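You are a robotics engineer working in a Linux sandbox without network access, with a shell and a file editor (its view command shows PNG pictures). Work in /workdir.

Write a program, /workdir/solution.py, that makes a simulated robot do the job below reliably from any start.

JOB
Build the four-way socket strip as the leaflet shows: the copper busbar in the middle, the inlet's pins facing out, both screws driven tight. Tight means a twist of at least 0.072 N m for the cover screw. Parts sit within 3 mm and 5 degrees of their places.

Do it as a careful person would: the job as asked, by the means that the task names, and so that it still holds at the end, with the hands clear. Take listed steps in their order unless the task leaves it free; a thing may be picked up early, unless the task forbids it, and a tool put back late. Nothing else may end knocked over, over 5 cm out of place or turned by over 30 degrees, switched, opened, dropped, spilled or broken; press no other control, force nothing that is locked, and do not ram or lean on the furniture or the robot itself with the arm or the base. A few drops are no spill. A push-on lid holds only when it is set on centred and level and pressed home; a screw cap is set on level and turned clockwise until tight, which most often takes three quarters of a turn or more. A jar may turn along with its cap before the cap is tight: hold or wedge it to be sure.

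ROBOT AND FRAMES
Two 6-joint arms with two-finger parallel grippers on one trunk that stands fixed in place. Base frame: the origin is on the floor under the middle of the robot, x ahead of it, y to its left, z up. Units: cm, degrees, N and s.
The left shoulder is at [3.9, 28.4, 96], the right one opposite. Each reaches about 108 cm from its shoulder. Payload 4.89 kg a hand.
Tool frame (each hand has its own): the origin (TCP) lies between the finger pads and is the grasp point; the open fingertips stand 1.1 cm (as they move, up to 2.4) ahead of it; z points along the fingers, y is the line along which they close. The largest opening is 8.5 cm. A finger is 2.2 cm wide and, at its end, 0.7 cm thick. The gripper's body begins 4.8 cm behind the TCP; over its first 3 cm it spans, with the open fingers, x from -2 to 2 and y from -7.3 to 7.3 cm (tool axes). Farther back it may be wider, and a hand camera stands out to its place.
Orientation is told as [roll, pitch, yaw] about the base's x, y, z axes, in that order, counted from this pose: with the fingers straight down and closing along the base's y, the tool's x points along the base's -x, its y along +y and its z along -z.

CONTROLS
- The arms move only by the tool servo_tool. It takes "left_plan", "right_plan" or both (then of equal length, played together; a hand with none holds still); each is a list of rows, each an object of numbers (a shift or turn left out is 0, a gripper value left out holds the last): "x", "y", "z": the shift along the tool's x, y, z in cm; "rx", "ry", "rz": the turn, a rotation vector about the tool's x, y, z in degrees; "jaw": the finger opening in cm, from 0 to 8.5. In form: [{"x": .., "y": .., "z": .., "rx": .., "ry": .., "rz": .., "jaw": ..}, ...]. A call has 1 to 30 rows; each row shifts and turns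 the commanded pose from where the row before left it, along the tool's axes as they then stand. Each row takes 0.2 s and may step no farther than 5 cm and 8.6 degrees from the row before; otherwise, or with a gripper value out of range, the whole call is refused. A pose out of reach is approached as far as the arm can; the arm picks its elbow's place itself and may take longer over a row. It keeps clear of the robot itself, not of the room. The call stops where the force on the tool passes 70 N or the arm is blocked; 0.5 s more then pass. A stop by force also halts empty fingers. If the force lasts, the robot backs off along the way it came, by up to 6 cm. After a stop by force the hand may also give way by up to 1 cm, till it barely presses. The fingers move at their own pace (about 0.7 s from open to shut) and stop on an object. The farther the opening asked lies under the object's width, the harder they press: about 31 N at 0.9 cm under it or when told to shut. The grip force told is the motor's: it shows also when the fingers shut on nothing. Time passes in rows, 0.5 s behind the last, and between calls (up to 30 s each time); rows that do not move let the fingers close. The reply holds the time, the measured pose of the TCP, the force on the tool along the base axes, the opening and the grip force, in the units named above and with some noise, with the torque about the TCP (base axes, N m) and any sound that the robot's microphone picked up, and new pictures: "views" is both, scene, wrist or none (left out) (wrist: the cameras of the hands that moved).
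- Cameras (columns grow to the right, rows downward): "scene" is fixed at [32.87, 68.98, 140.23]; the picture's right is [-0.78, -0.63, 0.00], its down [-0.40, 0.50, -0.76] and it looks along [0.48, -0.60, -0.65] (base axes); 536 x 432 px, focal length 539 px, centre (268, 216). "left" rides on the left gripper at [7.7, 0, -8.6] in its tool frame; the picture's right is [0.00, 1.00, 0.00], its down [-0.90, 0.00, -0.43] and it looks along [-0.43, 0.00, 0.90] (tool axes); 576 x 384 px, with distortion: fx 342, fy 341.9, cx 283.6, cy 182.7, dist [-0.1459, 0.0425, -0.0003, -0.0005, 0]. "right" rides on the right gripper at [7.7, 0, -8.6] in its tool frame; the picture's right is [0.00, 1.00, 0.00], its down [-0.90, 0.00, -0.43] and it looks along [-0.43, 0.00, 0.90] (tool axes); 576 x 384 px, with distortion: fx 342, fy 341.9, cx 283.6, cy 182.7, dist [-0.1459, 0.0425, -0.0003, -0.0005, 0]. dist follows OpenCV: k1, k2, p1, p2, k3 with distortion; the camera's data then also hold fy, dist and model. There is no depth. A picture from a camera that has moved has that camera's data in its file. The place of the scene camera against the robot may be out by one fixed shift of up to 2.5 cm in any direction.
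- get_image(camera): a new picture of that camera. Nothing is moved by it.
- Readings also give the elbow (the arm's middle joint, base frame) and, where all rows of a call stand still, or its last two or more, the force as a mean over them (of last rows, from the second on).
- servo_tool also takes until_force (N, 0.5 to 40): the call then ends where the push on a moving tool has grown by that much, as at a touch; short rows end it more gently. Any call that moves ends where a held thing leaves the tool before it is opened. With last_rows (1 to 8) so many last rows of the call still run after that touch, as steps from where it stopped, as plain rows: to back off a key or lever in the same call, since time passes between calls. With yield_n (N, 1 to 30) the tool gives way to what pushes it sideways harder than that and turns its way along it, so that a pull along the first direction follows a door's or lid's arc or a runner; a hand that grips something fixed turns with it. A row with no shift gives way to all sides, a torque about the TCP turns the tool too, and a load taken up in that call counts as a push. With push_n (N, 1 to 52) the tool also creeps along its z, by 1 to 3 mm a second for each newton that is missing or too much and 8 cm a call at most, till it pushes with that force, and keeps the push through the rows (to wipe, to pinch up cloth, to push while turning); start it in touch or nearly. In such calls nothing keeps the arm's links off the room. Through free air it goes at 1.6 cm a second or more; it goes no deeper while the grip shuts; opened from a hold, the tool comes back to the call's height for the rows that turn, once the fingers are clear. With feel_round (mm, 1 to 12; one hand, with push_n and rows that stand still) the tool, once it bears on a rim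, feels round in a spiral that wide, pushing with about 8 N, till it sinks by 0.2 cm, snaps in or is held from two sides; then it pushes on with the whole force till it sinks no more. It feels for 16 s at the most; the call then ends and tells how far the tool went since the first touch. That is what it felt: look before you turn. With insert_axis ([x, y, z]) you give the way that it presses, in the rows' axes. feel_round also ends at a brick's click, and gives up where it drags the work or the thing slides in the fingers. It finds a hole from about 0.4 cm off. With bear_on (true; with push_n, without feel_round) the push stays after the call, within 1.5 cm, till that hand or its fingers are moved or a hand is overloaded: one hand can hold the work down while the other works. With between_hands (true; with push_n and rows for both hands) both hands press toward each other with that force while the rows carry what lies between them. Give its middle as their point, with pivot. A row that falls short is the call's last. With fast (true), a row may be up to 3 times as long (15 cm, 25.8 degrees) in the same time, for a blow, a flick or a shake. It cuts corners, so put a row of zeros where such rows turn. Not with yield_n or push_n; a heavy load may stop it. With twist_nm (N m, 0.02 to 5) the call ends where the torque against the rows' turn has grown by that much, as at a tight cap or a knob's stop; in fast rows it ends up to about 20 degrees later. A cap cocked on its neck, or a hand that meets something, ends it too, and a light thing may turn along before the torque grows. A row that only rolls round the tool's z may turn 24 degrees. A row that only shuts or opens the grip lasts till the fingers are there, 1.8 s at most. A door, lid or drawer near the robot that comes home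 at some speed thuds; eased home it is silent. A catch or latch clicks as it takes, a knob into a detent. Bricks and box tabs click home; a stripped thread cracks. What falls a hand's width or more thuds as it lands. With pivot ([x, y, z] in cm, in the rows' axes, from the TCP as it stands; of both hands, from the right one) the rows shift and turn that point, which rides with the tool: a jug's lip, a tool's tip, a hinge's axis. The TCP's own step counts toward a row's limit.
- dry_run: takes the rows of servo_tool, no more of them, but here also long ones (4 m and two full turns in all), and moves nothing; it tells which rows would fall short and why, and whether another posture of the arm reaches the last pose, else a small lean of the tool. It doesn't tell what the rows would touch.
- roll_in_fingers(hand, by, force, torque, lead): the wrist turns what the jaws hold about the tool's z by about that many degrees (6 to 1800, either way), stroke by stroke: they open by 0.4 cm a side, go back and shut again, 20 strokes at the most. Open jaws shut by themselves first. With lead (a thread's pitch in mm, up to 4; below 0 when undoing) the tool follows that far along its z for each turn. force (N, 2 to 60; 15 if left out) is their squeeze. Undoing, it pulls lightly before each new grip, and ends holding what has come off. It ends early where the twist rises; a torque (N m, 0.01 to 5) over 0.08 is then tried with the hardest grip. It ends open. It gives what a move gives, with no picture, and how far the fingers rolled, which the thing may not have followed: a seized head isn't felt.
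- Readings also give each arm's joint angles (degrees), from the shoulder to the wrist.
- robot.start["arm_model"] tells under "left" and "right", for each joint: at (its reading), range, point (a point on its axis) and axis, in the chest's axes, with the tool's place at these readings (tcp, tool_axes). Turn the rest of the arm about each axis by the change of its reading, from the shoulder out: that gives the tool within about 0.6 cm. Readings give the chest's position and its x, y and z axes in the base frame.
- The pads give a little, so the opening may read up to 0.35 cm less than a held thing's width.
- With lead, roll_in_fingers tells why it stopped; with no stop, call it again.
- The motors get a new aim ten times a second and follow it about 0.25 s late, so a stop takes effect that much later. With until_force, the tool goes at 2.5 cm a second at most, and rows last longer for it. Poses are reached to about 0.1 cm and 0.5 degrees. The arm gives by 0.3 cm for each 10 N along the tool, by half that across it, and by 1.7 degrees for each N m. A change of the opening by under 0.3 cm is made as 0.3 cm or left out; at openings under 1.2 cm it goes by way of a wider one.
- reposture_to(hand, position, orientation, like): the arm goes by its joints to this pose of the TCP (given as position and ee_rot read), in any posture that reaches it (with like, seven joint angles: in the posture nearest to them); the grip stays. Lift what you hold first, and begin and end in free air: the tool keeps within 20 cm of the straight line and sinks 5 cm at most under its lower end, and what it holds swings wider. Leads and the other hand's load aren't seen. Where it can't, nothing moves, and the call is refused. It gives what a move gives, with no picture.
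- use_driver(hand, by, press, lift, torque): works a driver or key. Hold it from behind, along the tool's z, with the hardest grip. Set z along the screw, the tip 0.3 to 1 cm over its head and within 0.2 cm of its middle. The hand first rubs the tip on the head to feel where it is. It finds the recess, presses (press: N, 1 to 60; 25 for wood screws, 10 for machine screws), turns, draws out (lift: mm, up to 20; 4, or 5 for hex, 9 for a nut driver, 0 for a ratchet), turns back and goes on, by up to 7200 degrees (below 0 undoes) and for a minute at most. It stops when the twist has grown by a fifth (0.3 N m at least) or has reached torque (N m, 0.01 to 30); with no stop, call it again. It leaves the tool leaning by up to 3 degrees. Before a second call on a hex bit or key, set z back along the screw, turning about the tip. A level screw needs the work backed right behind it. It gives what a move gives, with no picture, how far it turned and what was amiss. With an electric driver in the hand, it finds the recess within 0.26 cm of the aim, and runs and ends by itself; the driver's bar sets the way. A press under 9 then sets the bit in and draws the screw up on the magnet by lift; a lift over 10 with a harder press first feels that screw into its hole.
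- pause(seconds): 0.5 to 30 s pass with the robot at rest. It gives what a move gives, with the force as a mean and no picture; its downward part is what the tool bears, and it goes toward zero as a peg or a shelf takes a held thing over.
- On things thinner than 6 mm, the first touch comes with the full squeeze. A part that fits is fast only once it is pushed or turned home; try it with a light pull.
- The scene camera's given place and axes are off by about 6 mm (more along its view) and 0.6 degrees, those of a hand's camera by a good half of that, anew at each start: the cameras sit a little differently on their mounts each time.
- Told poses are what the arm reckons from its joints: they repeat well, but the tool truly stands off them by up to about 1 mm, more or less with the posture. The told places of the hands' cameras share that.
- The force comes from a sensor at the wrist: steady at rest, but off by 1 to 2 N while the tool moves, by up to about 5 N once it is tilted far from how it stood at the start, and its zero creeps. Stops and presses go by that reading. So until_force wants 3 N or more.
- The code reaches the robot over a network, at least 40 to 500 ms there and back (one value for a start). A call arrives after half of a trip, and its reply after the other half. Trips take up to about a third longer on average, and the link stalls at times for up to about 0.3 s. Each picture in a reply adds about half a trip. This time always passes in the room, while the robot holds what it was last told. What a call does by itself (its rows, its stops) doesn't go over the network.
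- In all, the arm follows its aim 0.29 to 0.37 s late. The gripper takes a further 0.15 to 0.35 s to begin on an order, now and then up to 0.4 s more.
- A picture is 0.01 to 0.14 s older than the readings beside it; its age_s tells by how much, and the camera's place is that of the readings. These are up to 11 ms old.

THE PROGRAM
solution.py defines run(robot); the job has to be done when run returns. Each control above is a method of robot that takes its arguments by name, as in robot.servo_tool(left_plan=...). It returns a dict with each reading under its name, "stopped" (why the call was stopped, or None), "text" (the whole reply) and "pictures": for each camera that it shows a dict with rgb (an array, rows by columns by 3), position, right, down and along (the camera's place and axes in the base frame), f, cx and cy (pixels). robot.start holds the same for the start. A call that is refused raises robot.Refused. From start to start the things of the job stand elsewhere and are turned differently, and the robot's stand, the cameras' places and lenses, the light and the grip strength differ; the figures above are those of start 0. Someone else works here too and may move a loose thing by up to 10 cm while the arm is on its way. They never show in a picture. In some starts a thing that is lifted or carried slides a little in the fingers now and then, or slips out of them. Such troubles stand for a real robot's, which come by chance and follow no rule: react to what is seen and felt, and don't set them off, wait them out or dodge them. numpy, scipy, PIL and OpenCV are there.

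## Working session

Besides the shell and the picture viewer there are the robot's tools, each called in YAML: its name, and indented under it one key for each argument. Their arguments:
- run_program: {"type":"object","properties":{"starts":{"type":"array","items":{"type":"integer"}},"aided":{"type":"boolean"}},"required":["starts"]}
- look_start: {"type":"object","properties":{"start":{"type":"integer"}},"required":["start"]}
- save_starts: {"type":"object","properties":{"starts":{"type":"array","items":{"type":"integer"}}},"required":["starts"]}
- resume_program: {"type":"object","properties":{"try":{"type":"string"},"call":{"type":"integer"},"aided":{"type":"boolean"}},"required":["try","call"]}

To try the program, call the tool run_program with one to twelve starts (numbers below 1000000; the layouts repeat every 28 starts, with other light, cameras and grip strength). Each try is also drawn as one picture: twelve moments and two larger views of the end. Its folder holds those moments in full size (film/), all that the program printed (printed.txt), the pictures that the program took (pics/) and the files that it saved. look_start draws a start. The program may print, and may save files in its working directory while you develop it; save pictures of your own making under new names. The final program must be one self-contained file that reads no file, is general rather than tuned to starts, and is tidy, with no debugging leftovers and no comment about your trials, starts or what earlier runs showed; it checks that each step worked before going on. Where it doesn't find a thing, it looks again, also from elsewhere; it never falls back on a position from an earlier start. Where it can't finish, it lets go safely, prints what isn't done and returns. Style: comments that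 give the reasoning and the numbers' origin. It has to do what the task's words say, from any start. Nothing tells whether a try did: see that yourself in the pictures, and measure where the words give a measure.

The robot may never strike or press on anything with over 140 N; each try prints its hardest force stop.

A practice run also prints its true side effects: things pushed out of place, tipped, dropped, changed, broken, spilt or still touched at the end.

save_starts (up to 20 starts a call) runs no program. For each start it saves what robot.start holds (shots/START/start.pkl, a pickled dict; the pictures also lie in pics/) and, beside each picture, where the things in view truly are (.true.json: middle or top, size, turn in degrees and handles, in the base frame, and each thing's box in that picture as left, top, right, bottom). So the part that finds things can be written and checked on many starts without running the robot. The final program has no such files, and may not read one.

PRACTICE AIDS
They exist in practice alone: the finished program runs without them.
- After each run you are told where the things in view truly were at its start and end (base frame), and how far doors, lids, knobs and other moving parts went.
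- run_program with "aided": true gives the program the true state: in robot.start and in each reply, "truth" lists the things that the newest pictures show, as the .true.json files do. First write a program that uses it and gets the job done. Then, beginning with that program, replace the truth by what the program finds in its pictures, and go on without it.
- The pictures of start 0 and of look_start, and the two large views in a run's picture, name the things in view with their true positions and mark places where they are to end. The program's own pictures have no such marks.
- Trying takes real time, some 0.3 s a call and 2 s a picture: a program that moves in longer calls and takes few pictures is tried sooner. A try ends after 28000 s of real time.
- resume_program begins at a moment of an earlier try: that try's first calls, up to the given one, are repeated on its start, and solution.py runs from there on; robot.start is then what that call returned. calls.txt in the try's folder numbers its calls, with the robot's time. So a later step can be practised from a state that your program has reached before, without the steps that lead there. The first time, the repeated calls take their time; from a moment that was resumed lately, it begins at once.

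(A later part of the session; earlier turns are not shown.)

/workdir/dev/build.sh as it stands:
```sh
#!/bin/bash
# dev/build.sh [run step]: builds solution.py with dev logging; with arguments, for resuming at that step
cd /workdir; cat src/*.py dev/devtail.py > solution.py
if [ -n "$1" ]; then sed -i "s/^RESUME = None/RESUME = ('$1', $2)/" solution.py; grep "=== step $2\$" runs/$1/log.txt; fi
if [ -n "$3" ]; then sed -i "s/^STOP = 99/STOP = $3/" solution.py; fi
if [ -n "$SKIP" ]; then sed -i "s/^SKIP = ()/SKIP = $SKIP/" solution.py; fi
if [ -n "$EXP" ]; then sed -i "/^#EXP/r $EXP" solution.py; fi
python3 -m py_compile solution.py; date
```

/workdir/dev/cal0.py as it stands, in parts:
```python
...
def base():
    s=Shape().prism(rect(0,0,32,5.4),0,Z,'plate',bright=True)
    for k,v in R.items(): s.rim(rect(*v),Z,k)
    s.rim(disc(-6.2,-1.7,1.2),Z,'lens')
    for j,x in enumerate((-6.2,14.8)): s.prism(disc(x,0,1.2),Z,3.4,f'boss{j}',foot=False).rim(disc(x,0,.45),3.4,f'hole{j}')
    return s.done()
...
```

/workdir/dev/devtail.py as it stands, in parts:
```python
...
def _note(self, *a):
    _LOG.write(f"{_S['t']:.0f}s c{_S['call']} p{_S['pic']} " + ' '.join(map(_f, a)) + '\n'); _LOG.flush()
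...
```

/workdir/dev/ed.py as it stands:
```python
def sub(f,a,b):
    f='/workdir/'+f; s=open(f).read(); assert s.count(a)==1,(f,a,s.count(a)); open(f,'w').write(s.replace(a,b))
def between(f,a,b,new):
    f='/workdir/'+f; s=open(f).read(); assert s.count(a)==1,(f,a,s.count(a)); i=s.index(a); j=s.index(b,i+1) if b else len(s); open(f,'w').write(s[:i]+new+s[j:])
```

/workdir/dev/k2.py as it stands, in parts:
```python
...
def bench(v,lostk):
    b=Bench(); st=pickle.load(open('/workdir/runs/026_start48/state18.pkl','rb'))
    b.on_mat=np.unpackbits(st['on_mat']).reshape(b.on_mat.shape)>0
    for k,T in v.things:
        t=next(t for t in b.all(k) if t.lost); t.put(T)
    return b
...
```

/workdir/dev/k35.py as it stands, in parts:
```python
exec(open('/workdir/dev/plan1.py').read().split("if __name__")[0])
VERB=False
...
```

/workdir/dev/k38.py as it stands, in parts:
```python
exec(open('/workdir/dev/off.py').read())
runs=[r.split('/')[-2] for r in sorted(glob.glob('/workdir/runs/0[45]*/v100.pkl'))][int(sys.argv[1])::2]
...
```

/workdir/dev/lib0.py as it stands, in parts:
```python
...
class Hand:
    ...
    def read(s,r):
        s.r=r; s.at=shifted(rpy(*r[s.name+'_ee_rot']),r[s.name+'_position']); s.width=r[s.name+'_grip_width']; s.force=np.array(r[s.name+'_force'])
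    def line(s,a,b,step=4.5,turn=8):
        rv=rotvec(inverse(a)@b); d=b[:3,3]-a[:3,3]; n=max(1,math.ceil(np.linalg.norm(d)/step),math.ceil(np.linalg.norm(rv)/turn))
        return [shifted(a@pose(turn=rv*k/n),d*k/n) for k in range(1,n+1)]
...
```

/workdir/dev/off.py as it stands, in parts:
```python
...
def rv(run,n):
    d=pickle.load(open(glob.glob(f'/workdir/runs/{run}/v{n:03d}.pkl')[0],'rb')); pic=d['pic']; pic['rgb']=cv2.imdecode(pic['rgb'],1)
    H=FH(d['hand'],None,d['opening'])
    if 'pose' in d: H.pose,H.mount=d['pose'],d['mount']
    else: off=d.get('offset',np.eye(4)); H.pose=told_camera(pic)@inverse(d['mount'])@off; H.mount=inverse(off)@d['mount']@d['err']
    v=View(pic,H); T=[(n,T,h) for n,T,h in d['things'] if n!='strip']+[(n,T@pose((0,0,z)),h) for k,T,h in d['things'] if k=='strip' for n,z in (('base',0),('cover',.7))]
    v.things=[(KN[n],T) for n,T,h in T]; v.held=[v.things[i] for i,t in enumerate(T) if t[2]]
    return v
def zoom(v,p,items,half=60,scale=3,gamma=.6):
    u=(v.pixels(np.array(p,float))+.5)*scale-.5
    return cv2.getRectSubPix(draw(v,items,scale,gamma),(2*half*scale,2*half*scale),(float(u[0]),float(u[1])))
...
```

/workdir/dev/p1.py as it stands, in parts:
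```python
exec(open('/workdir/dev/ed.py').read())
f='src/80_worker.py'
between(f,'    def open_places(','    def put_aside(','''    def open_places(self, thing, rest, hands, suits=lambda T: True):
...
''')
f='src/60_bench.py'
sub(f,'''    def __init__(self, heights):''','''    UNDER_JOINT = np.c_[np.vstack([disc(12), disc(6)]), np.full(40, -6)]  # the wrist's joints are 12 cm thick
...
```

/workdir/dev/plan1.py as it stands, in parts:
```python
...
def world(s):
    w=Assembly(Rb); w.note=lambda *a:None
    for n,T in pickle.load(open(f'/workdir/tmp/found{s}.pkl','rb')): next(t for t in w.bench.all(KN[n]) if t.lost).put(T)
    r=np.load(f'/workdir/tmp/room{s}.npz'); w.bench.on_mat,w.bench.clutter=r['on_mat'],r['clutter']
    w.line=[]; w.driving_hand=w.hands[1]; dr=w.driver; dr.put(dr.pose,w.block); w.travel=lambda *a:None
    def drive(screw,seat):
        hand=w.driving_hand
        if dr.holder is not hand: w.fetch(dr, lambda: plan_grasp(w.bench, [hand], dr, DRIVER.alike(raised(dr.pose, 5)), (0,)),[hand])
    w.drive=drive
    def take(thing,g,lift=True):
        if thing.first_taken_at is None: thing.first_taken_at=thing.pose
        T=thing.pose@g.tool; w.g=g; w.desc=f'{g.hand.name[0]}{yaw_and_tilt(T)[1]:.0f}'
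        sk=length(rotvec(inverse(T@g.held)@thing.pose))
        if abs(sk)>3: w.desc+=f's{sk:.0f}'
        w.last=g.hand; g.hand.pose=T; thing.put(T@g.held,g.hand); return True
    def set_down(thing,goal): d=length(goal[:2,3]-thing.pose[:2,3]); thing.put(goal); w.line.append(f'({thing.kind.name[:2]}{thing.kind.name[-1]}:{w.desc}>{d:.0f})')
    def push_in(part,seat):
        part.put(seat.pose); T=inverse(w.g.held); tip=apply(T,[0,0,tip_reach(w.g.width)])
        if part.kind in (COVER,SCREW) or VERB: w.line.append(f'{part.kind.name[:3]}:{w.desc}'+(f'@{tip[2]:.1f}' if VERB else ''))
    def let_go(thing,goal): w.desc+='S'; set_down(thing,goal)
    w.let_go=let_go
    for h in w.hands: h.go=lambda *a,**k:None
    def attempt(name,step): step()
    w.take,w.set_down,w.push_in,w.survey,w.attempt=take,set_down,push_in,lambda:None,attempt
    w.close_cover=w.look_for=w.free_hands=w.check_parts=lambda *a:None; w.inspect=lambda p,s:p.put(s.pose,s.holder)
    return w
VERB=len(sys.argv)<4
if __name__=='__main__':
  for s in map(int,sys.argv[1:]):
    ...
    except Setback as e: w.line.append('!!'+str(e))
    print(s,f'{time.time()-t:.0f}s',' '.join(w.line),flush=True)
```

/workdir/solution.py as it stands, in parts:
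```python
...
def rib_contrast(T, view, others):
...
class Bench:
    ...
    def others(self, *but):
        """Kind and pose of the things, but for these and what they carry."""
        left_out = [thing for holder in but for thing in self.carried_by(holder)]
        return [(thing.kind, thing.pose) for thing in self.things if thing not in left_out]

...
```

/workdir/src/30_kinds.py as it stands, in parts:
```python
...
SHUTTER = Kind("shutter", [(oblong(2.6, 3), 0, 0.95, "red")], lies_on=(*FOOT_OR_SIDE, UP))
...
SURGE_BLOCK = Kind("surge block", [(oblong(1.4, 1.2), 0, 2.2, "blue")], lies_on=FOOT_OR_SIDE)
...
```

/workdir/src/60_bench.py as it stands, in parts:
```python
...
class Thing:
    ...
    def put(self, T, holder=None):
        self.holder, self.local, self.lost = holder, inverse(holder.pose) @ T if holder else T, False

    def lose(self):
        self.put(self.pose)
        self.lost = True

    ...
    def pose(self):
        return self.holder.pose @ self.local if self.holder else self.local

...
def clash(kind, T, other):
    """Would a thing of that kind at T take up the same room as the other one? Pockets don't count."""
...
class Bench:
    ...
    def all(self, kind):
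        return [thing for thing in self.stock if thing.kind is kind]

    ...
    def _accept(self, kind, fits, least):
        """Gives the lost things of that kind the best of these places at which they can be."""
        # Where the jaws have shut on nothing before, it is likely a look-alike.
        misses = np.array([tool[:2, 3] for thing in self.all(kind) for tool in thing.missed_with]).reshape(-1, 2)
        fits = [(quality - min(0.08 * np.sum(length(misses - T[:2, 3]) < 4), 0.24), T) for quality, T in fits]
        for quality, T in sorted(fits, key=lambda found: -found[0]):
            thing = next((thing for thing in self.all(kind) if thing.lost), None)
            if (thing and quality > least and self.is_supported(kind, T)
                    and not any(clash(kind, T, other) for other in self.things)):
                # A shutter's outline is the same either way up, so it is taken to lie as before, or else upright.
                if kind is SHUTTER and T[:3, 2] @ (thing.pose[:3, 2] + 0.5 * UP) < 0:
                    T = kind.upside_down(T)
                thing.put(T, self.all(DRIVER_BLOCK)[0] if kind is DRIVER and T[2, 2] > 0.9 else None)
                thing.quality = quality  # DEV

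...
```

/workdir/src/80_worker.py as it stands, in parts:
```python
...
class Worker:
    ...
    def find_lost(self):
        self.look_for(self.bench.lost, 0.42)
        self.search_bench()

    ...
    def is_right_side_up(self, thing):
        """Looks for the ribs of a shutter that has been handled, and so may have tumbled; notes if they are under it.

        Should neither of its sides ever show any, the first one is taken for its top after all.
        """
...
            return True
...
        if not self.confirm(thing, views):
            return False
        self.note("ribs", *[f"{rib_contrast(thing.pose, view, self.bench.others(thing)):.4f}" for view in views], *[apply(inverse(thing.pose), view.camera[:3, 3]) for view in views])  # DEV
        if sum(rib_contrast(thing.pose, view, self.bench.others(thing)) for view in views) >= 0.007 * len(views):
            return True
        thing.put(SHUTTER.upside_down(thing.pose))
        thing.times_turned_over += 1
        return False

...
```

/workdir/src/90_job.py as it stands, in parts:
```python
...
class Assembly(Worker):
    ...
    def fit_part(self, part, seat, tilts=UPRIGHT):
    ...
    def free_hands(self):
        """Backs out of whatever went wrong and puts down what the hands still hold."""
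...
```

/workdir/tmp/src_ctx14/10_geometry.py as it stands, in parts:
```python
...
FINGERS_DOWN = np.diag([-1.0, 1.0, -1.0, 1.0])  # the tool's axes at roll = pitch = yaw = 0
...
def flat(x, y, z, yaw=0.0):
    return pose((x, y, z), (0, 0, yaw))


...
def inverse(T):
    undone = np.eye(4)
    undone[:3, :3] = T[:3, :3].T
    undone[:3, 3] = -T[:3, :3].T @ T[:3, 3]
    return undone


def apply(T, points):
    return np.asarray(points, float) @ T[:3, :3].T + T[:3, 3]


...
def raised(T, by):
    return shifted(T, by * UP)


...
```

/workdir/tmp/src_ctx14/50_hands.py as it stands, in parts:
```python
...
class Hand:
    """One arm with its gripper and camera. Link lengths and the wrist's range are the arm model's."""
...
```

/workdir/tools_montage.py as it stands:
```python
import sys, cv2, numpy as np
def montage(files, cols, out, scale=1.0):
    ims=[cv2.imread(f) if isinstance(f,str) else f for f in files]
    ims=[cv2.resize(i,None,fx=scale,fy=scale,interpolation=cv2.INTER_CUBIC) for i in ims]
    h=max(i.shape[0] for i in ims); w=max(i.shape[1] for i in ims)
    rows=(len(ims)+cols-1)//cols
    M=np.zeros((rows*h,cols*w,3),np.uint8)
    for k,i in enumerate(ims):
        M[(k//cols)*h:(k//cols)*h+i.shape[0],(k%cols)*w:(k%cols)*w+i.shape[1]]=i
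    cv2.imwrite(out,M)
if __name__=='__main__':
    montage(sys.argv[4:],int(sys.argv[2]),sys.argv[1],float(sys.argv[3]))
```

View /workdir/tmp/a.png

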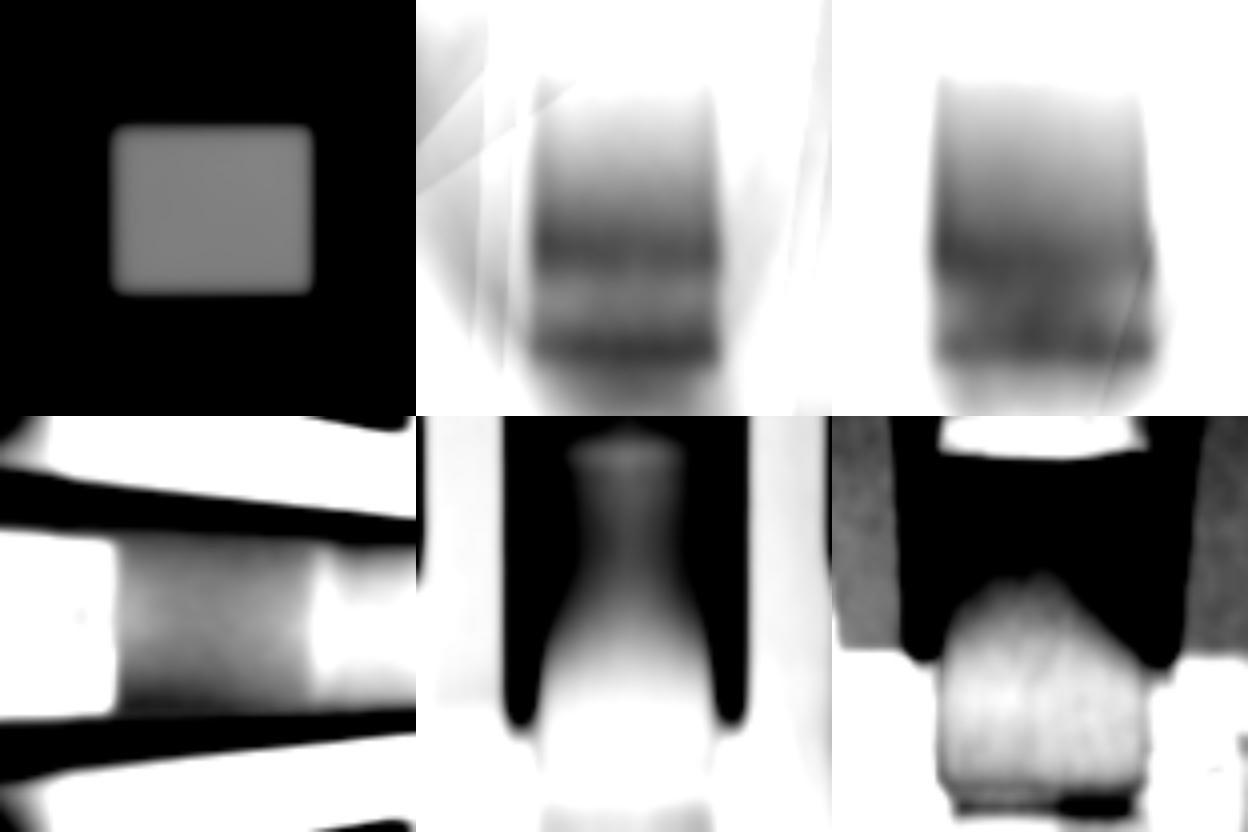

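```bash
cd /workdir && grep -H "looked for surge" runs/0[3-7]*/log.txt | cut -c1-190; grep -H "surge block" runs/0[67]*/printed.txt | cut -c1-170
```

```text
runs/058_start111/log.txt:1044s c379 p105 looked for surge block 0.42 ('0.76', '[75.05 -25.14 75.13 | -56.0 -50.2 72.7]') []
runs/073_start214/printed.txt:surge block [77.6, 5.2, 75.5] 93.0 0
runs/074_start216/printed.txt:surge block [73.0, -20.9, 75.5] -93.0 0
```

```bash
cd /workdir && export OMP_NUM_THREADS=1 && grep -n -A16 "c379 p105 looked for surge" runs/058_start111/log.txt | cut -c1-170; grep -B5 "c379 p105 looked for surge" runs/058_start111/log.txt | cut -c1-170; cat > dev/k39.py <<'P'
exec(open('/workdir/dev/off.py').read())
ims=[]
for n in range(103,115):
    v=rv('058_start111',n); T=[T for k,T in v.things if k is SURGE_BLOCK]
    p=apply(T[0],SURGE_BLOCK.middle) if T else apply(pose((75.05,-25.14,75.13),(-56,-50.2,72.7)),SURGE_BLOCK.middle)
    im=zoom(v,p,[],45,4,.6); cv2.putText(im,str(n),(4,20),0,.6,(255,255,255),1); ims.append(im)
montage(ims,4,'tmp/a.png')
P
python3 dev/k39.py
```

```text
164:1044s c379 p105 looked for surge block 0.42 ('0.76', '[75.05 -25.14 75.13 | -56.0 -50.2 72.7]') []
165-1044s c379 p105 plan surge block left tool[-0.0, -1.65, 3.18] open 3.4 goal[72.7, -24.9, 77.6] yt[-6.0, -49.0]
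166-1058s c382 p106 confirm surge block 0.93 [-0.05 -0.01 -0.02 | -0.0 -0.5 0.2] 0.93 0.93
167-1066s c386 p106 gripped surge block 1.41 1.40 [-0.03 0.01 0.07 | 0.0 -0.1 -0.1]
168-1077s c390 p107 held surge block 0.70 [-0.06 -0.02 -0.00 | -0.0 -0.0 0.0]
169-1077s c390 p107 confirm base 0.54 [-0.09 0.04 0.00 | -0.0 0.0 1.0] 0.54 0.54
170-1082s c393 p108 held surge block 0.92 [0.17 0.07 0.00 | 0.0 0.0 -0.0]
171-1082s c393 p108 confirm base 0.40 [0.03 0.12 -0.00 | -0.0 0.0 0.3] 0.40 0.40
172-1093s c398 p108 settled [0.02 0.02 0.07 | -0.2 0.1 -0.2]
173-1098s c399 p108 touch gap 0.44 [-0.30 0.05 -0.32 | 0.2 0.2 0.2] [0.8, 0.1, 0.6]
174-1101s c400 p108    >> the left tool went since the first touch: [0.06, -0.02, -0.59]
175-1101s c400 p108    >> stopped in row 3 (left hand): it sank and bears again, or is held from two sides; the commanded pose is now the measured one
176-1104s c401 p108 felt -0.12 [0.11 0.02 0.06 | 0.4 -0.5 0.1] [0.3, -0.6, 2.3]
177-1133s c410 p111 confirm base 0.67 [0.02 -0.19 -0.00 | 0.0 -0.0 -0.9] 0.67 0.67
178-1133s c410 p111 inspect surge block 0.61 [0.03 0.07 -0.08 | 1.5 -0.4 0.0] True 0.61 0.60
179-1133s c410 p111 === step 13
180-1133s c410 p111 plan cutout right tool[0.0, -0.0, 3.3] open 3.4 goal[77.1, -25.4, 77.7] yt[-6.0, -0.0]
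1000s c363 p99 settled [0.03 0.01 -0.00 | 0.1 -0.2 0.3]
1006s c364 p99 touch gap -0.83 [0.02 0.03 0.83 | 0.1 -0.2 -0.2] [-0.2, -0.3, -0.5]
1026s c372 p102 confirm base 0.72 [0.00 -0.01 -0.00 | 0.0 -0.0 -0.1] 0.72 0.72
1026s c372 p102 inspect surge block 0.49 [-0.14 -1.33 0.69 | -61.5 7.4 1.2] False 0.35 0.49
1026s c372 p102 SETBACK the surge block does not sit as it should
1044s c379 p105 looked for surge block 0.42 ('0.76', '[75.05 -25.14 75.13 | -56.0 -50.2 72.7]') []
```

View /workdir/tmp/a.png

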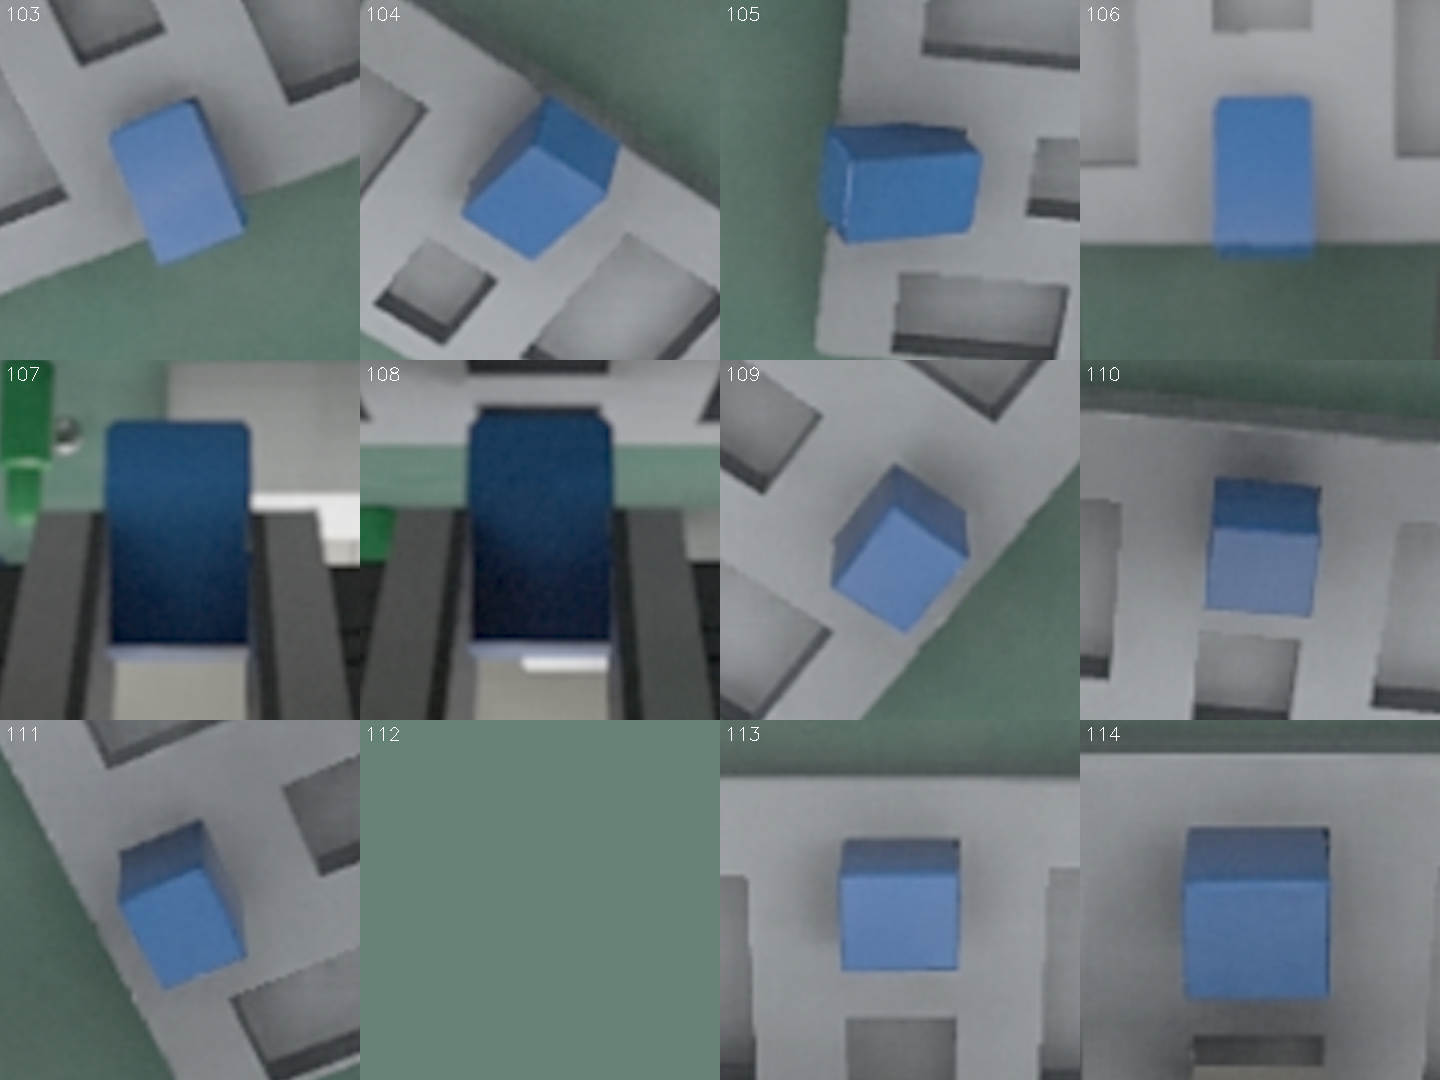

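```bash
cd /workdir && export OMP_NUM_THREADS=1 OPENBLAS_NUM_THREADS=1 && python3 - <<'P'
exec(open('dev/ed.py').read())
sub('src/60_bench.py','''                # A shutter's outline is the same either way up, so it is taken to lie as before, or else upright.
                if kind is SHUTTER and T[:3, 2] @ (thing.pose[:3, 2] + 0.5 * UP) < 0:
''','''                # A plain box has the same outline either way up, so it is taken to lie as before, or else upright.
                if kind in (SHUTTER, SURGE_BLOCK) and T[:3, 2] @ (thing.pose[:3, 2] + 0.5 * UP) < 0:
''')
P
cat > dev/k40.py <<'P'
exec(open('/workdir/dev/plan1.py').read().split("if __name__")[0])
VERB=False; rng=np.random.default_rng(1)
for s in map(int,sys.argv[1:]):
    out=[]; t=time.time()
    for k in range(3):
        w=world(s); w.search_bench=lambda:None; w.look_for=lambda ts,l:[t.put(raised(t.pose,74-apply(t.pose,t.kind.hull)[:,2].min())) for t in ts]
        w.is_right_side_up=lambda t:True; w.rake_in=lambda t:w.line.append('RAKE') 
        parts=list(w.seats.items()); n=7+rng.integers(4)
        for p,seat in parts[:n]: p.put(seat.pose,seat.holder)
        sh,seat=parts[n]
        while True:
            T=w.base.pose@flat(rng.uniform(-4,13),rng.choice([-1,1])*rng.uniform(4.2,6.5),0,rng.uniform(0,180))@SHUTTER.rests[3] if k<2 else seat.pose@flat(0,0,.3,rng.uniform(10,170))@SHUTTER.rests[3]
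            sh.lose()
            if k==2 or not any(clash(SHUTTER,T,o) for o in w.bench.things): break
        sh.put(T)
        try: w.fit_part(sh,seat)
        except Setback as e: w.line.append('!!'+str(e))
        out.append(f'{np.round((inverse(w.base.pose)@T)[:2,3],1).tolist()} '+''.join(w.line).replace('shr:',''))
    print(s,f'{time.time()-t:.0f}s',' | '.join(out),flush=True)
P
(timeout 900 python3 dev/k40.py 18 10 4 7 12 20 25 > tmp/k40.txt 2>&1 &)
sed -n '282,286p' runs/051_start38/calls.txt; ls runs/051_start38/state08.pkl
cat dev/e25.py > dev/e27.py; cat >> dev/e27.py <<'P'
_hn2 = Hand.note; _LAST = {}
def _hnote2(self, r):
    for t in r.get('truth') or ():
        if 'shutter' in t['name']:
            k = (tuple(np.round(t['centre'])), round(t['tilt'] / 10))
            if k not in _LAST: _LAST[k] = 1; _note(None, 'TRUE shutter', t['centre'], 'tilt', t['tilt'])
    return _hn2(self, r)
Hand.note = _hnote2
_ld2 = _load
def _load(w, f):
    _ld2(w, f)
    sh = w.bench.all(SHUTTER)[0]; h = w.hands[1]; sh.first_taken_at = sh.pose
    sh.put(h.pose @ FINGERS_DOWN @ pose((0, 0, -2.77)), h)
    w.free_hands(); w.find_lost()
P
EXP=dev/e27.py dev/build.sh 051_start38 8 10
```

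```text
282 801.1 s servo_tool
283 803.3 s servo_tool
284 805.9 s servo_tool
285 808.4 s servo_tool
286 809.5 s servo_tool
runs/051_start38/state08.pkl
782s c275 p80 === step 8
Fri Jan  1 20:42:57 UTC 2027
```

resume_program:
  try: "051_start38"
  call: 284
  aided: true

```text
start 38: the program ran to its end; ended at 1189 s after 140 calls; force stops 0; side effects: none; picture: runs/076_start38/film.png
truly, at the start (base frame, cm): strip base middle [69.9, -11.6, 75.7], turned 89.0 degrees; brass busbar middle [66.2, 16.8, 75.2], turned -105.0 degrees; copper busbar middle [91.2, 22.2, 74.8], turned 91.0 degrees; brass busbar middle [69.7, 15.9, 75.2], turned -105.0 degrees; socket insert middle [83.3, 28.2, 75.1], turned 97.0 degrees; safety shutter middle [82.5, -32.3, 74.5], turned -27.0 degrees; socket insert middle [90.9, 8.5, 75.1], turned -73.0 degrees; safety shutter middle [67.5, -47.4, 74.5], turned -122.0 degrees; socket insert middle [103.9, 26.3, 75.1], turned -66.0 degrees; safety shutter middle [75.0, -48.5, 74.5], turned 172.0 degrees; socket insert middle [83.2, 1.1, 75.1], turned 169.0 degrees; safety shutter middle [67.2, -33.2, 74.5], turned -62.0 degrees; power inlet middle [82.3, -19.0, 75.2], turned 90.0 degrees; overload cutout middle [75.7, -33.2, 75.8], turned 53.0 degrees; surge block middle [86.7, -32.0, 75.1], turned 81.0 degrees; rocker unit middle [82.8, -39.8, 75.9], turned 46.0 degrees
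truly, at the end (base frame, cm): strip base middle [69.5, -11.4, 75.7], turned 89.0 degrees; brass busbar middle [68.2, -6.6, 75.2], turned -91.0 degrees; copper busbar middle [69.6, -6.6, 75.2], turned 89.0 degrees; brass busbar middle [71.0, -6.6, 75.2], turned -91.0 degrees; socket insert middle [69.5, -13.2, 75.5], turned 89.0 degrees; safety shutter middle [82.5, -32.3, 74.5], turned -27.0 degrees; socket insert middle [69.6, -4.4, 75.5], turned -91.0 degrees; safety shutter middle [69.6, -8.7, 76.9], turned -90.0 degrees; socket insert middle [69.5, -8.8, 75.5], turned -91.0 degrees; safety shutter middle [75.0, -48.5, 74.5], turned 172.0 degrees; socket insert middle [69.7, 0.0, 75.5], turned 89.0 degrees; safety shutter middle [69.5, -13.2, 76.9], turned -91.0 degrees; power inlet middle [82.3, -19.0, 75.2], turned 90.0 degrees; overload cutout middle [75.7, -33.2, 75.8], turned 53.0 degrees; surge block middle [86.7, -32.0, 75.1], turned 81.0 degrees; rocker unit middle [82.8, -39.8, 75.9], turned 46.0 degrees
Setback in fitting the shutter: stopped in row 6 (right hand): the held thing left the tool; the commanded pose is now the measured one
The strip is built, and the screwdriver is back in its block.
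end 1188.5 415 119
```

```bash
cd /workdir; grep -v "TRUTH\|confirm\|held shutter\|settled" runs/076_start38/log.txt | cut -c1-180; cat tmp/k40.txt
```

```text
782s c276 p80 TRUE shutter [82.5, -32.3, 74.5] tilt 0
782s c276 p80 TRUE shutter [67.5, -47.4, 74.5] tilt 0
782s c276 p80 TRUE shutter [75.0, -48.5, 74.5] tilt 0
782s c276 p80 TRUE shutter [69.0, -22.1, 75.6] tilt 180
826s c284 p83 looked for shutter 0.42 ('0.63', '[69.10 -22.06 74.98 | -0.7 -5.0 108.2]') []
826s c284 p83 === step 8
826s c284 p83 plan shutter right tool[0.09, -0.16, 2.9] open 5.0 goal[69.5, -13.1, 79.3] yt[89.0, 2.0]
849s c292 p87 ribs -0.0035 0.0009 0.0016 0.0020 [-7.21, -7.96, 13.71] [-12.58, 3.51, 11.31] [-1.58, 9.13, 14.63] [10.28, -4.07, 13.46]
849s c292 p87 plan shutter None
849s c292 p87 move shutter right tool[1.19, 0.15, -1.79] open 5.0 goal[78.0, -3.3, 76.5] yt[-90.0, 53.0] False
870s c298 p88 gripped shutter 3.00 3.00 [0.01 0.10 -0.03 | -0.3 0.0 0.1]
870s c299 p88 TRUE shutter [69.0, -22.2, 80.1] tilt 180
872s c300 p88 TRUE shutter [78.0, -1.1, 79.8] tilt 92
877s c301 p88 TRUE shutter [78.0, -1.2, 76.3] tilt 92
879s c302 p88 TRUE shutter [78.0, -1.2, 75.3] tilt 92
883s c302 p88 set down -0.01
904s c310 p91 looked for shutter 0.30 ('0.50', '[78.04 -1.67 75.30 | -68.7 69.6 68.7]') []
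904s c310 p91 plan shutter None
904s c310 p91 move shutter right tool[-1.64, -0.0, 1.45] open 5.0 goal[78.8, -2.4, 76.2] yt[-60.0, 55.0] False
932s c317 p92 gripped shutter 3.00 3.00 [0.01 0.06 -0.03 | -0.1 0.1 -0.3]
934s c319 p92 TRUE shutter [78.0, -1.0, 79.7] tilt 0
938s c320 p92 TRUE shutter [78.1, -1.1, 76.1] tilt 0
941s c321 p92 TRUE shutter [78.0, -1.1, 75.3] tilt 0
944s c321 p92 set down 0.16
944s c322 p92 TRUE shutter [78.0, -1.1, 74.5] tilt 0
965s c329 p95 looked for shutter 0.30 ('0.59', '[78.08 -1.10 74.00 | 0.0 -0.0 -60.2]') []
965s c329 p95 plan shutter right tool[0.0, 0.0, 2.77] open 5.0 goal[69.5, -13.2, 79.2] yt[89.0, -0.0]
990s c337 p99 ribs 0.0231 0.0115 0.0290 0.0013 [5.23, 8.89, 13.99] [13.68, -0.07, 10.58] [5.11, -9.01, 13.91] [-10.31, 0.08, 14.0]
1007s c343 p100 gripped shutter 3.00 3.00 [-0.04 0.04 -0.05 | -0.1 -0.1 -0.2]
1007s c344 p100 TRUE shutter [78.1, -1.1, 79.0] tilt 0
1009s c345 p100 TRUE shutter [69.5, -13.2, 81.1] tilt 0
1014s c348 p101 TRUE shutter [69.5, -13.2, 77.8] tilt 0
1022s c352 p102 TRUE shutter [69.4, -13.2, 77.8] tilt 0
1028s c355 p102 TRUE shutter [69.5, -13.2, 76.9] tilt 0
1033s c355 p102 touch gap -0.03 [-0.02 -0.03 0.03 | 0.0 0.1 0.2] [-0.3, 0.4, 1.5]
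1053s c363 p105 inspect shutter 0.81 [-0.04 0.03 0.00 | -0.5 0.2 0.0] True 0.81 0.80
1053s c363 p105 === step 9
1053s c363 p105 plan shutter right tool[0.0, -0.0, 2.77] open 5.0 goal[69.5, -8.8, 79.2] yt[90.0, 0.0]
1070s c370 p106 TRUE shutter [67.4, -47.3, 74.5] tilt 0
1072s c370 p106 gripped shutter 3.00 3.00 [-0.01 -0.03 -0.04 | 0.2 0.2 0.2]
1072s c371 p106 TRUE shutter [67.4, -47.3, 79.0] tilt 0
1075s c372 p106 TRUE shutter [67.5, -43.7, 74.5] tilt 0
1076s c372 p106    >> heard: thud
1076s c372 p106    >> stopped in row 6 (right hand): the held thing left the tool; the commanded pose is now the measured one
1076s c372 p106 SETBACK stopped in row 6 (right hand): the held thing left the tool; the commanded pose is now the measured one
1097s c380 p109 looked for shutter 0.42 ('0.56', '[67.59 -43.70 74.00 | -0.0 0.0 61.0]') []
1097s c380 p109 plan shutter right tool[-0.0, -0.0, 2.77] open 5.0 goal[69.5, -8.8, 79.2] yt[90.0, 0.0]
1122s c388 p113 ribs 0.0347 0.0311 0.0308 0.0108 [11.66, -7.18, 10.57] [5.46, 8.73, 14.0] [-6.44, 11.95, 10.6] [-10.27, 0.27, 14.03]
1133s c394 p114 gripped shutter 3.00 3.00 [0.01 0.04 0.01 | -0.1 -0.1 -0.2]
1133s c395 p114 TRUE shutter [67.6, -43.7, 78.9] tilt 0
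1136s c396 p114 TRUE shutter [69.4, -8.8, 81.3] tilt 0
1141s c398 p115 TRUE shutter [69.5, -8.8, 81.2] tilt 0
1143s c399 p115 TRUE shutter [69.5, -8.7, 77.9] tilt 0
1153s c404 p116 TRUE shutter [69.6, -8.7, 76.9] tilt 0
1158s c404 p116 touch gap -0.06 [-0.00 -0.04 0.06 | 0.1 0.1 -0.1] [0.0, 1.0, 2.1]
1179s c412 p119 inspect shutter 0.78 [0.06 0.00 0.03 | -0.3 -1.0 0.4] True 0.78 0.78
18 41s [12.2, 4.5] (r0>15)(l-35>0)(l-35>0) | [3.2, -6.1] (l-35>2)(l-35>1) | [7.0, 0.0] (l-35>8)(l-35>1)
10 28s [8.8, 5.0] (l-35s30>13)(l-35>0) | [1.2, -4.5] (r42>10)(r-35>0) | [2.6, 0.0] (r-35>11)(r-35>0)
4 25s [8.8, -4.8] (r-35s15>9)(r-35>0) | [12.3, 5.9] (r-35>30)(r-35>1) | [11.4, 0.0] (r-35>14)(r-35>0)
7 29s [12.5, -4.5] (r-35>10)(r-35>0) | [9.2, -6.3] (r-35>5)(r-35>0) | [7.0, 0.0] (r-35>9)(r-35>0)
12 31s [-2.9, -5.7] (l-35>2)(r-35>1) | [0.4, 6.1] (r-35>14)(r-35>1) | [7.0, 0.0] (l-35>8)(r-35>1)
20 25s [-1.5, 5.8] (l-35s30>10)(r-35>1) | [-0.7, 4.6] (l-35s60>11)(l-35>4) | [11.4, 0.0] (l-35>16)(r-35>0)
25 27s [10.9, 5.3] (r-35s60>14)(r-35>1) | [7.0, -5.9] (r-35>3)(r-35>1) | [11.4, 0.0] (r-35>11)(r-35>1)
```

```bash
cd /workdir && export OMP_NUM_THREADS=1 OPENBLAS_NUM_THREADS=1 && python3 - <<'P'
exec(open('dev/ed.py').read())
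sub('src/80_worker.py','''        if sum(rib_contrast(thing.pose, view, self.bench.others(thing)) for view in views) >= 0.007 * len(views):
''','''        # Ribs drop out of a single view where they run along its pixel rows, hence the mean.
        if np.mean([rib_contrast(thing.pose, view, self.bench.others(thing)) for view in views]) > 0.006:
''')
sub('dev/plan1.py','    return w\n','    w.is_right_side_up=lambda t:True\n    return w\n')
P
dev/final.sh; diff tmp/final_v2.py solution.py; (timeout 550 python3 dev/plan1.py $(seq 0 2 27) > tmp/pa.txt 2>&1 &); timeout 550 python3 dev/plan1.py $(seq 1 2 27) > tmp/pb.txt 2>&1; sleep 15; cat tmp/pa.txt tmp/pb.txt | grep -v "^The strip is built" | cut -c1-150
```

```text
2162 lines; longest 120 ; over 120: []
once: []
['self.note(robot.start)', 'return self.note(getattr(self.robot, control)(**arguments))']
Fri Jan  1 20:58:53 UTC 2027
296a297,299
>     def upside_down(self, T):
>         return T @ turned(np.eye(4), 180 * X, self.middle)
> 
348c351,354
< SHUTTER = Kind("shutter", [(oblong(2.6, 3), 0, 0.95, "red")], lies_on=FOOT_OR_SIDE)
---
> SHUTTER = Kind("shutter", [(oblong(2.6, 3), 0, 0.95, "red")], lies_on=(*FOOT_OR_SIDE, UP))
> RIBS = np.array(  # marks on those flanks and ends of the three ribs on a shutter's top which face +y and +x
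>     [mark(x, y, 0.95, y - 0.22, y + 0.22) for y in (-0.86, 0.24) for x in np.linspace(-0.5, 0.5, 12)]
>     + [[(x, y, 0.95) for x in (0.68, 0.46, 0.9)] for rib in (-1.1, 0, 1.1) for y in rib + np.linspace(-0.15, 0.15, 6)])
615a622,634
> def rib_contrast(T, view, others):
>     """How much darker a shutter at T is where ribs would face the camera: about 0.03 with them, and 0 without.
> 
>     They are too low to show as more than hairlines, so many points are averaged, after a fit to this very view.
>     """
>     T, _ = fit(SHUTTER, T, [view], ON_BENCH, others, 0.3)
>     eye = apply(inverse(T), view.camera[:3, 3])
>     points = apply(T, RIBS * (*np.sign(eye[:2]), 1))
>     red = view.shades_at(view.pixels(points))[..., 0]
>     shown = view.shows(points.reshape(-1, 3), [(SHUTTER, T), *others]).reshape(-1, 3).all(1)
>     return np.mean(shown * (red[:, 1:].mean(1) - red[:, 0]))
> 
> 
958c977
<         self.first_taken_at = None
---
>         self.first_taken_at, self.times_turned_over = None, 0
1184a1204,1206
>                 # A plain box has the same outline either way up, so it is taken to lie as before, or else upright.
>                 if kind in (SHUTTER, SURGE_BLOCK) and T[:3, 2] @ (thing.pose[:3, 2] + 0.5 * UP) < 0:
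>                     T = kind.upside_down(T)
1320a1343
> GLANCING = (-12, -20, -28)  # tilts at which the camera looks across the bench rather than down on it
1361c1384
<     def viewpoints(self, hand, point, distance):
---
>     def viewpoints(self, hand, point, distance, tilts):
1364c1387
<         for yaw, tilt in itertools.product(range(-180, 180, 30), (0, -20, 20, 40)):
---
>         for yaw, tilt in itertools.product(range(-180, 180, 30), tilts):
1370c1393
<     def look_round(self, point, count, distance, hands=None):
---
>     def look_round(self, point, count, distance, hands=None, tilts=(0, -20, 20, 40)):
1373,1374c1396,1397
<             poses, hand = max((([*self.viewpoints(hand, point, distance)], hand) for hand in hands or self.hands),
<                               key=lambda found: len(found[0]) + 5 * found[1].is_out)
---
>             choices = [([*self.viewpoints(hand, point, distance, tilts)], hand) for hand in hands or self.hands]
>             poses, hand = max(choices, key=lambda found: len(found[0]) + 5 * found[1].is_out)
1439a1463,1479
>     def is_right_side_up(self, thing):
>         """Looks for the ribs of a shutter that has been handled, and so may have tumbled; notes if they are under it.
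> 
>         Should neither of its sides ever show any, the first one is taken for its top after all.
>         """
>         if thing.kind is not SHUTTER or thing.first_taken_at is None or thing.times_turned_over == 4:
>             return True
>         views = self.look_round(thing.middle, 4, 17, tilts=GLANCING)
>         if not self.confirm(thing, views):
>             return False
>         # Ribs drop out of a single view where they run along its pixel rows, hence the mean.
>         if np.mean([rib_contrast(thing.pose, view, self.bench.others(thing)) for view in views]) > 0.006:
>             return True
>         thing.put(SHUTTER.upside_down(thing.pose))
>         thing.times_turned_over += 1
>         return False
> 
1473c1513
<             elif self.take(thing, grasp):
---
>             elif self.is_right_side_up(thing) and self.take(thing, grasp):
1587c1627
<                     thing.put(thing.pose @ turned(np.eye(4), 180 * X, kind.middle), giver)  # that was its underside
---
>                     thing.put(kind.upside_down(thing.pose), giver)  # that was its underside
1674c1714,1716
<         if not (self.move(thing, self.open_places(thing, usual, hands, suits))
---
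>         # A shutter is so thin that, laid down from its side, it is still in the air as the fingertips meet the mat.
>         short = 0.7 if thing.kind is SHUTTER and abs(thing.pose[2, 2]) < 0.5 else 0
>         if not (self.move(thing, [raised(T, short) for T in self.open_places(thing, usual, hands, suits)])
0 21s (shr:r35s30>42) (bae:l-0S>13) cov:l-0 (scw:r-15>42) scr:l55 (scw:l-25>35) scr:l55
2 32s (cor:l-35s15>29) cov:r-20 (scw:r-0>26) scr:r55 (scw:r0>17) scr:r55
4 8s cov:r-0 (scw:r0>27) scr:r55 scr:r55
6 14s cov:r-20 (scw:r-15>35) scr:r55 (scw:r-35s30>31) scr:r55 (sck:r-35S>10) (sck:r25S>8)
8 9s cov:l-20 (scw:l-35s30>31) scr:r55 (scw:r47>23) scr:r55
10 13s cov:r-0 (scw:r-25>17) scr:l55 scr:r55 (sck:r-35S>12) (sck:r25S>10)
12 13s cov:r0 (scw:r0>28) scr:l55 (scw:r0>14) scr:r55
14 13s cov:l20 (scw:l-0s45>14) scr:r55 (scw:r15>14) scr:r55
16 20s cov:r-10 scr:r55 (scw:r15>19) scr:r55 (sck:r25S>10) (sck:r25S>10)
18 7s cov:r0 scr:r55 (scw:r-0>8) scr:r55
20 22s (int:l-35>32) (shr:r0>27) (bae:l0S>17) (cor:r-35>11) cov:l0 (scw:r-35s45>38) scr:l55 (scw:r35>42) scr:l55 (sck:r-35S>7) (sck:r25S>5)
22 10s cov:r-0 scr:r55 (scw:r-0>14) scr:l55
24 11s cov:r-0 (scw:l-15>29) scr:r55 scr:l55
1 15s (int:l0>21) cov:r-0 (scw:r-0>28) scr:l55 (scw:r-15s15>34) scr:r55
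3 13s cov:r-0 (scw:r-0>27) scr:r55 (scw:r-0>36) scr:r55
5 6s cov:r0 (scw:r-0>30) scr:r55 (scw:r-15>43) scr:r55
7 11s cov:r0 (scw:r0>24) scr:r55 (scw:r0>31) scr:r55
9 9s cov:r0 scr:r55 (scw:r0s15>15) scr:r55
11 15s (shr:r-35>45) cov:r0 scr:r55 (scw:r0>5) scr:r55 (sck:r-35S>10) (sck:r25S>8)
13 15s (suk:l-35>21) cov:r-0 (scw:r-0>30) scr:l55 (scw:r-25>18) scr:l55
15 12s cov:r0 (scw:r-15>22) scr:r55 (scw:r35>38) scr:r55
17 25s (cor:l-47s30>47) (int:l-15>28) cov:r0 (scw:r-42s15>44) scr:r55 scr:r55
19 15s cov:r-0 (scw:r0>28) scr:l55 (scw:r0>16) scr:r55 (sck:r25S>10) (sck:r25S>8)
21 12s cov:r-0 (scw:r0>33) scr:l55 (scw:r-15>27) scr:r55
23 9s cov:r-0 (scw:r-0>26) scr:r55 (scw:r0>19) scr:r55 (sck:r-35S>19) (sck:r25S>19)
25 12s cov:r-0 (scw:r-0>29) scr:r55 (scw:r0s30>34) scr:r55
27 12s cov:r10 (scw:r-0>32) scr:r55 (scw:r-0>26) scr:l55 (sck:r-35S>11) (sck:r25S>9)
```

```bash
cd /workdir && sleep 20; tail -2 tmp/pa.txt | cut -c1-150; cp solution.py tmp/final_v3.py; rm -rf tmp/src_ctx15; cp -r src tmp/src_ctx15; pgrep -f plan1
```

```text
The strip is built, and the screwdriver is back in its block.
26 12s (shr:r42s30>41) (bae:r0S>7) cov:r10 scr:r55 (scw:r15>33) scr:l55
```

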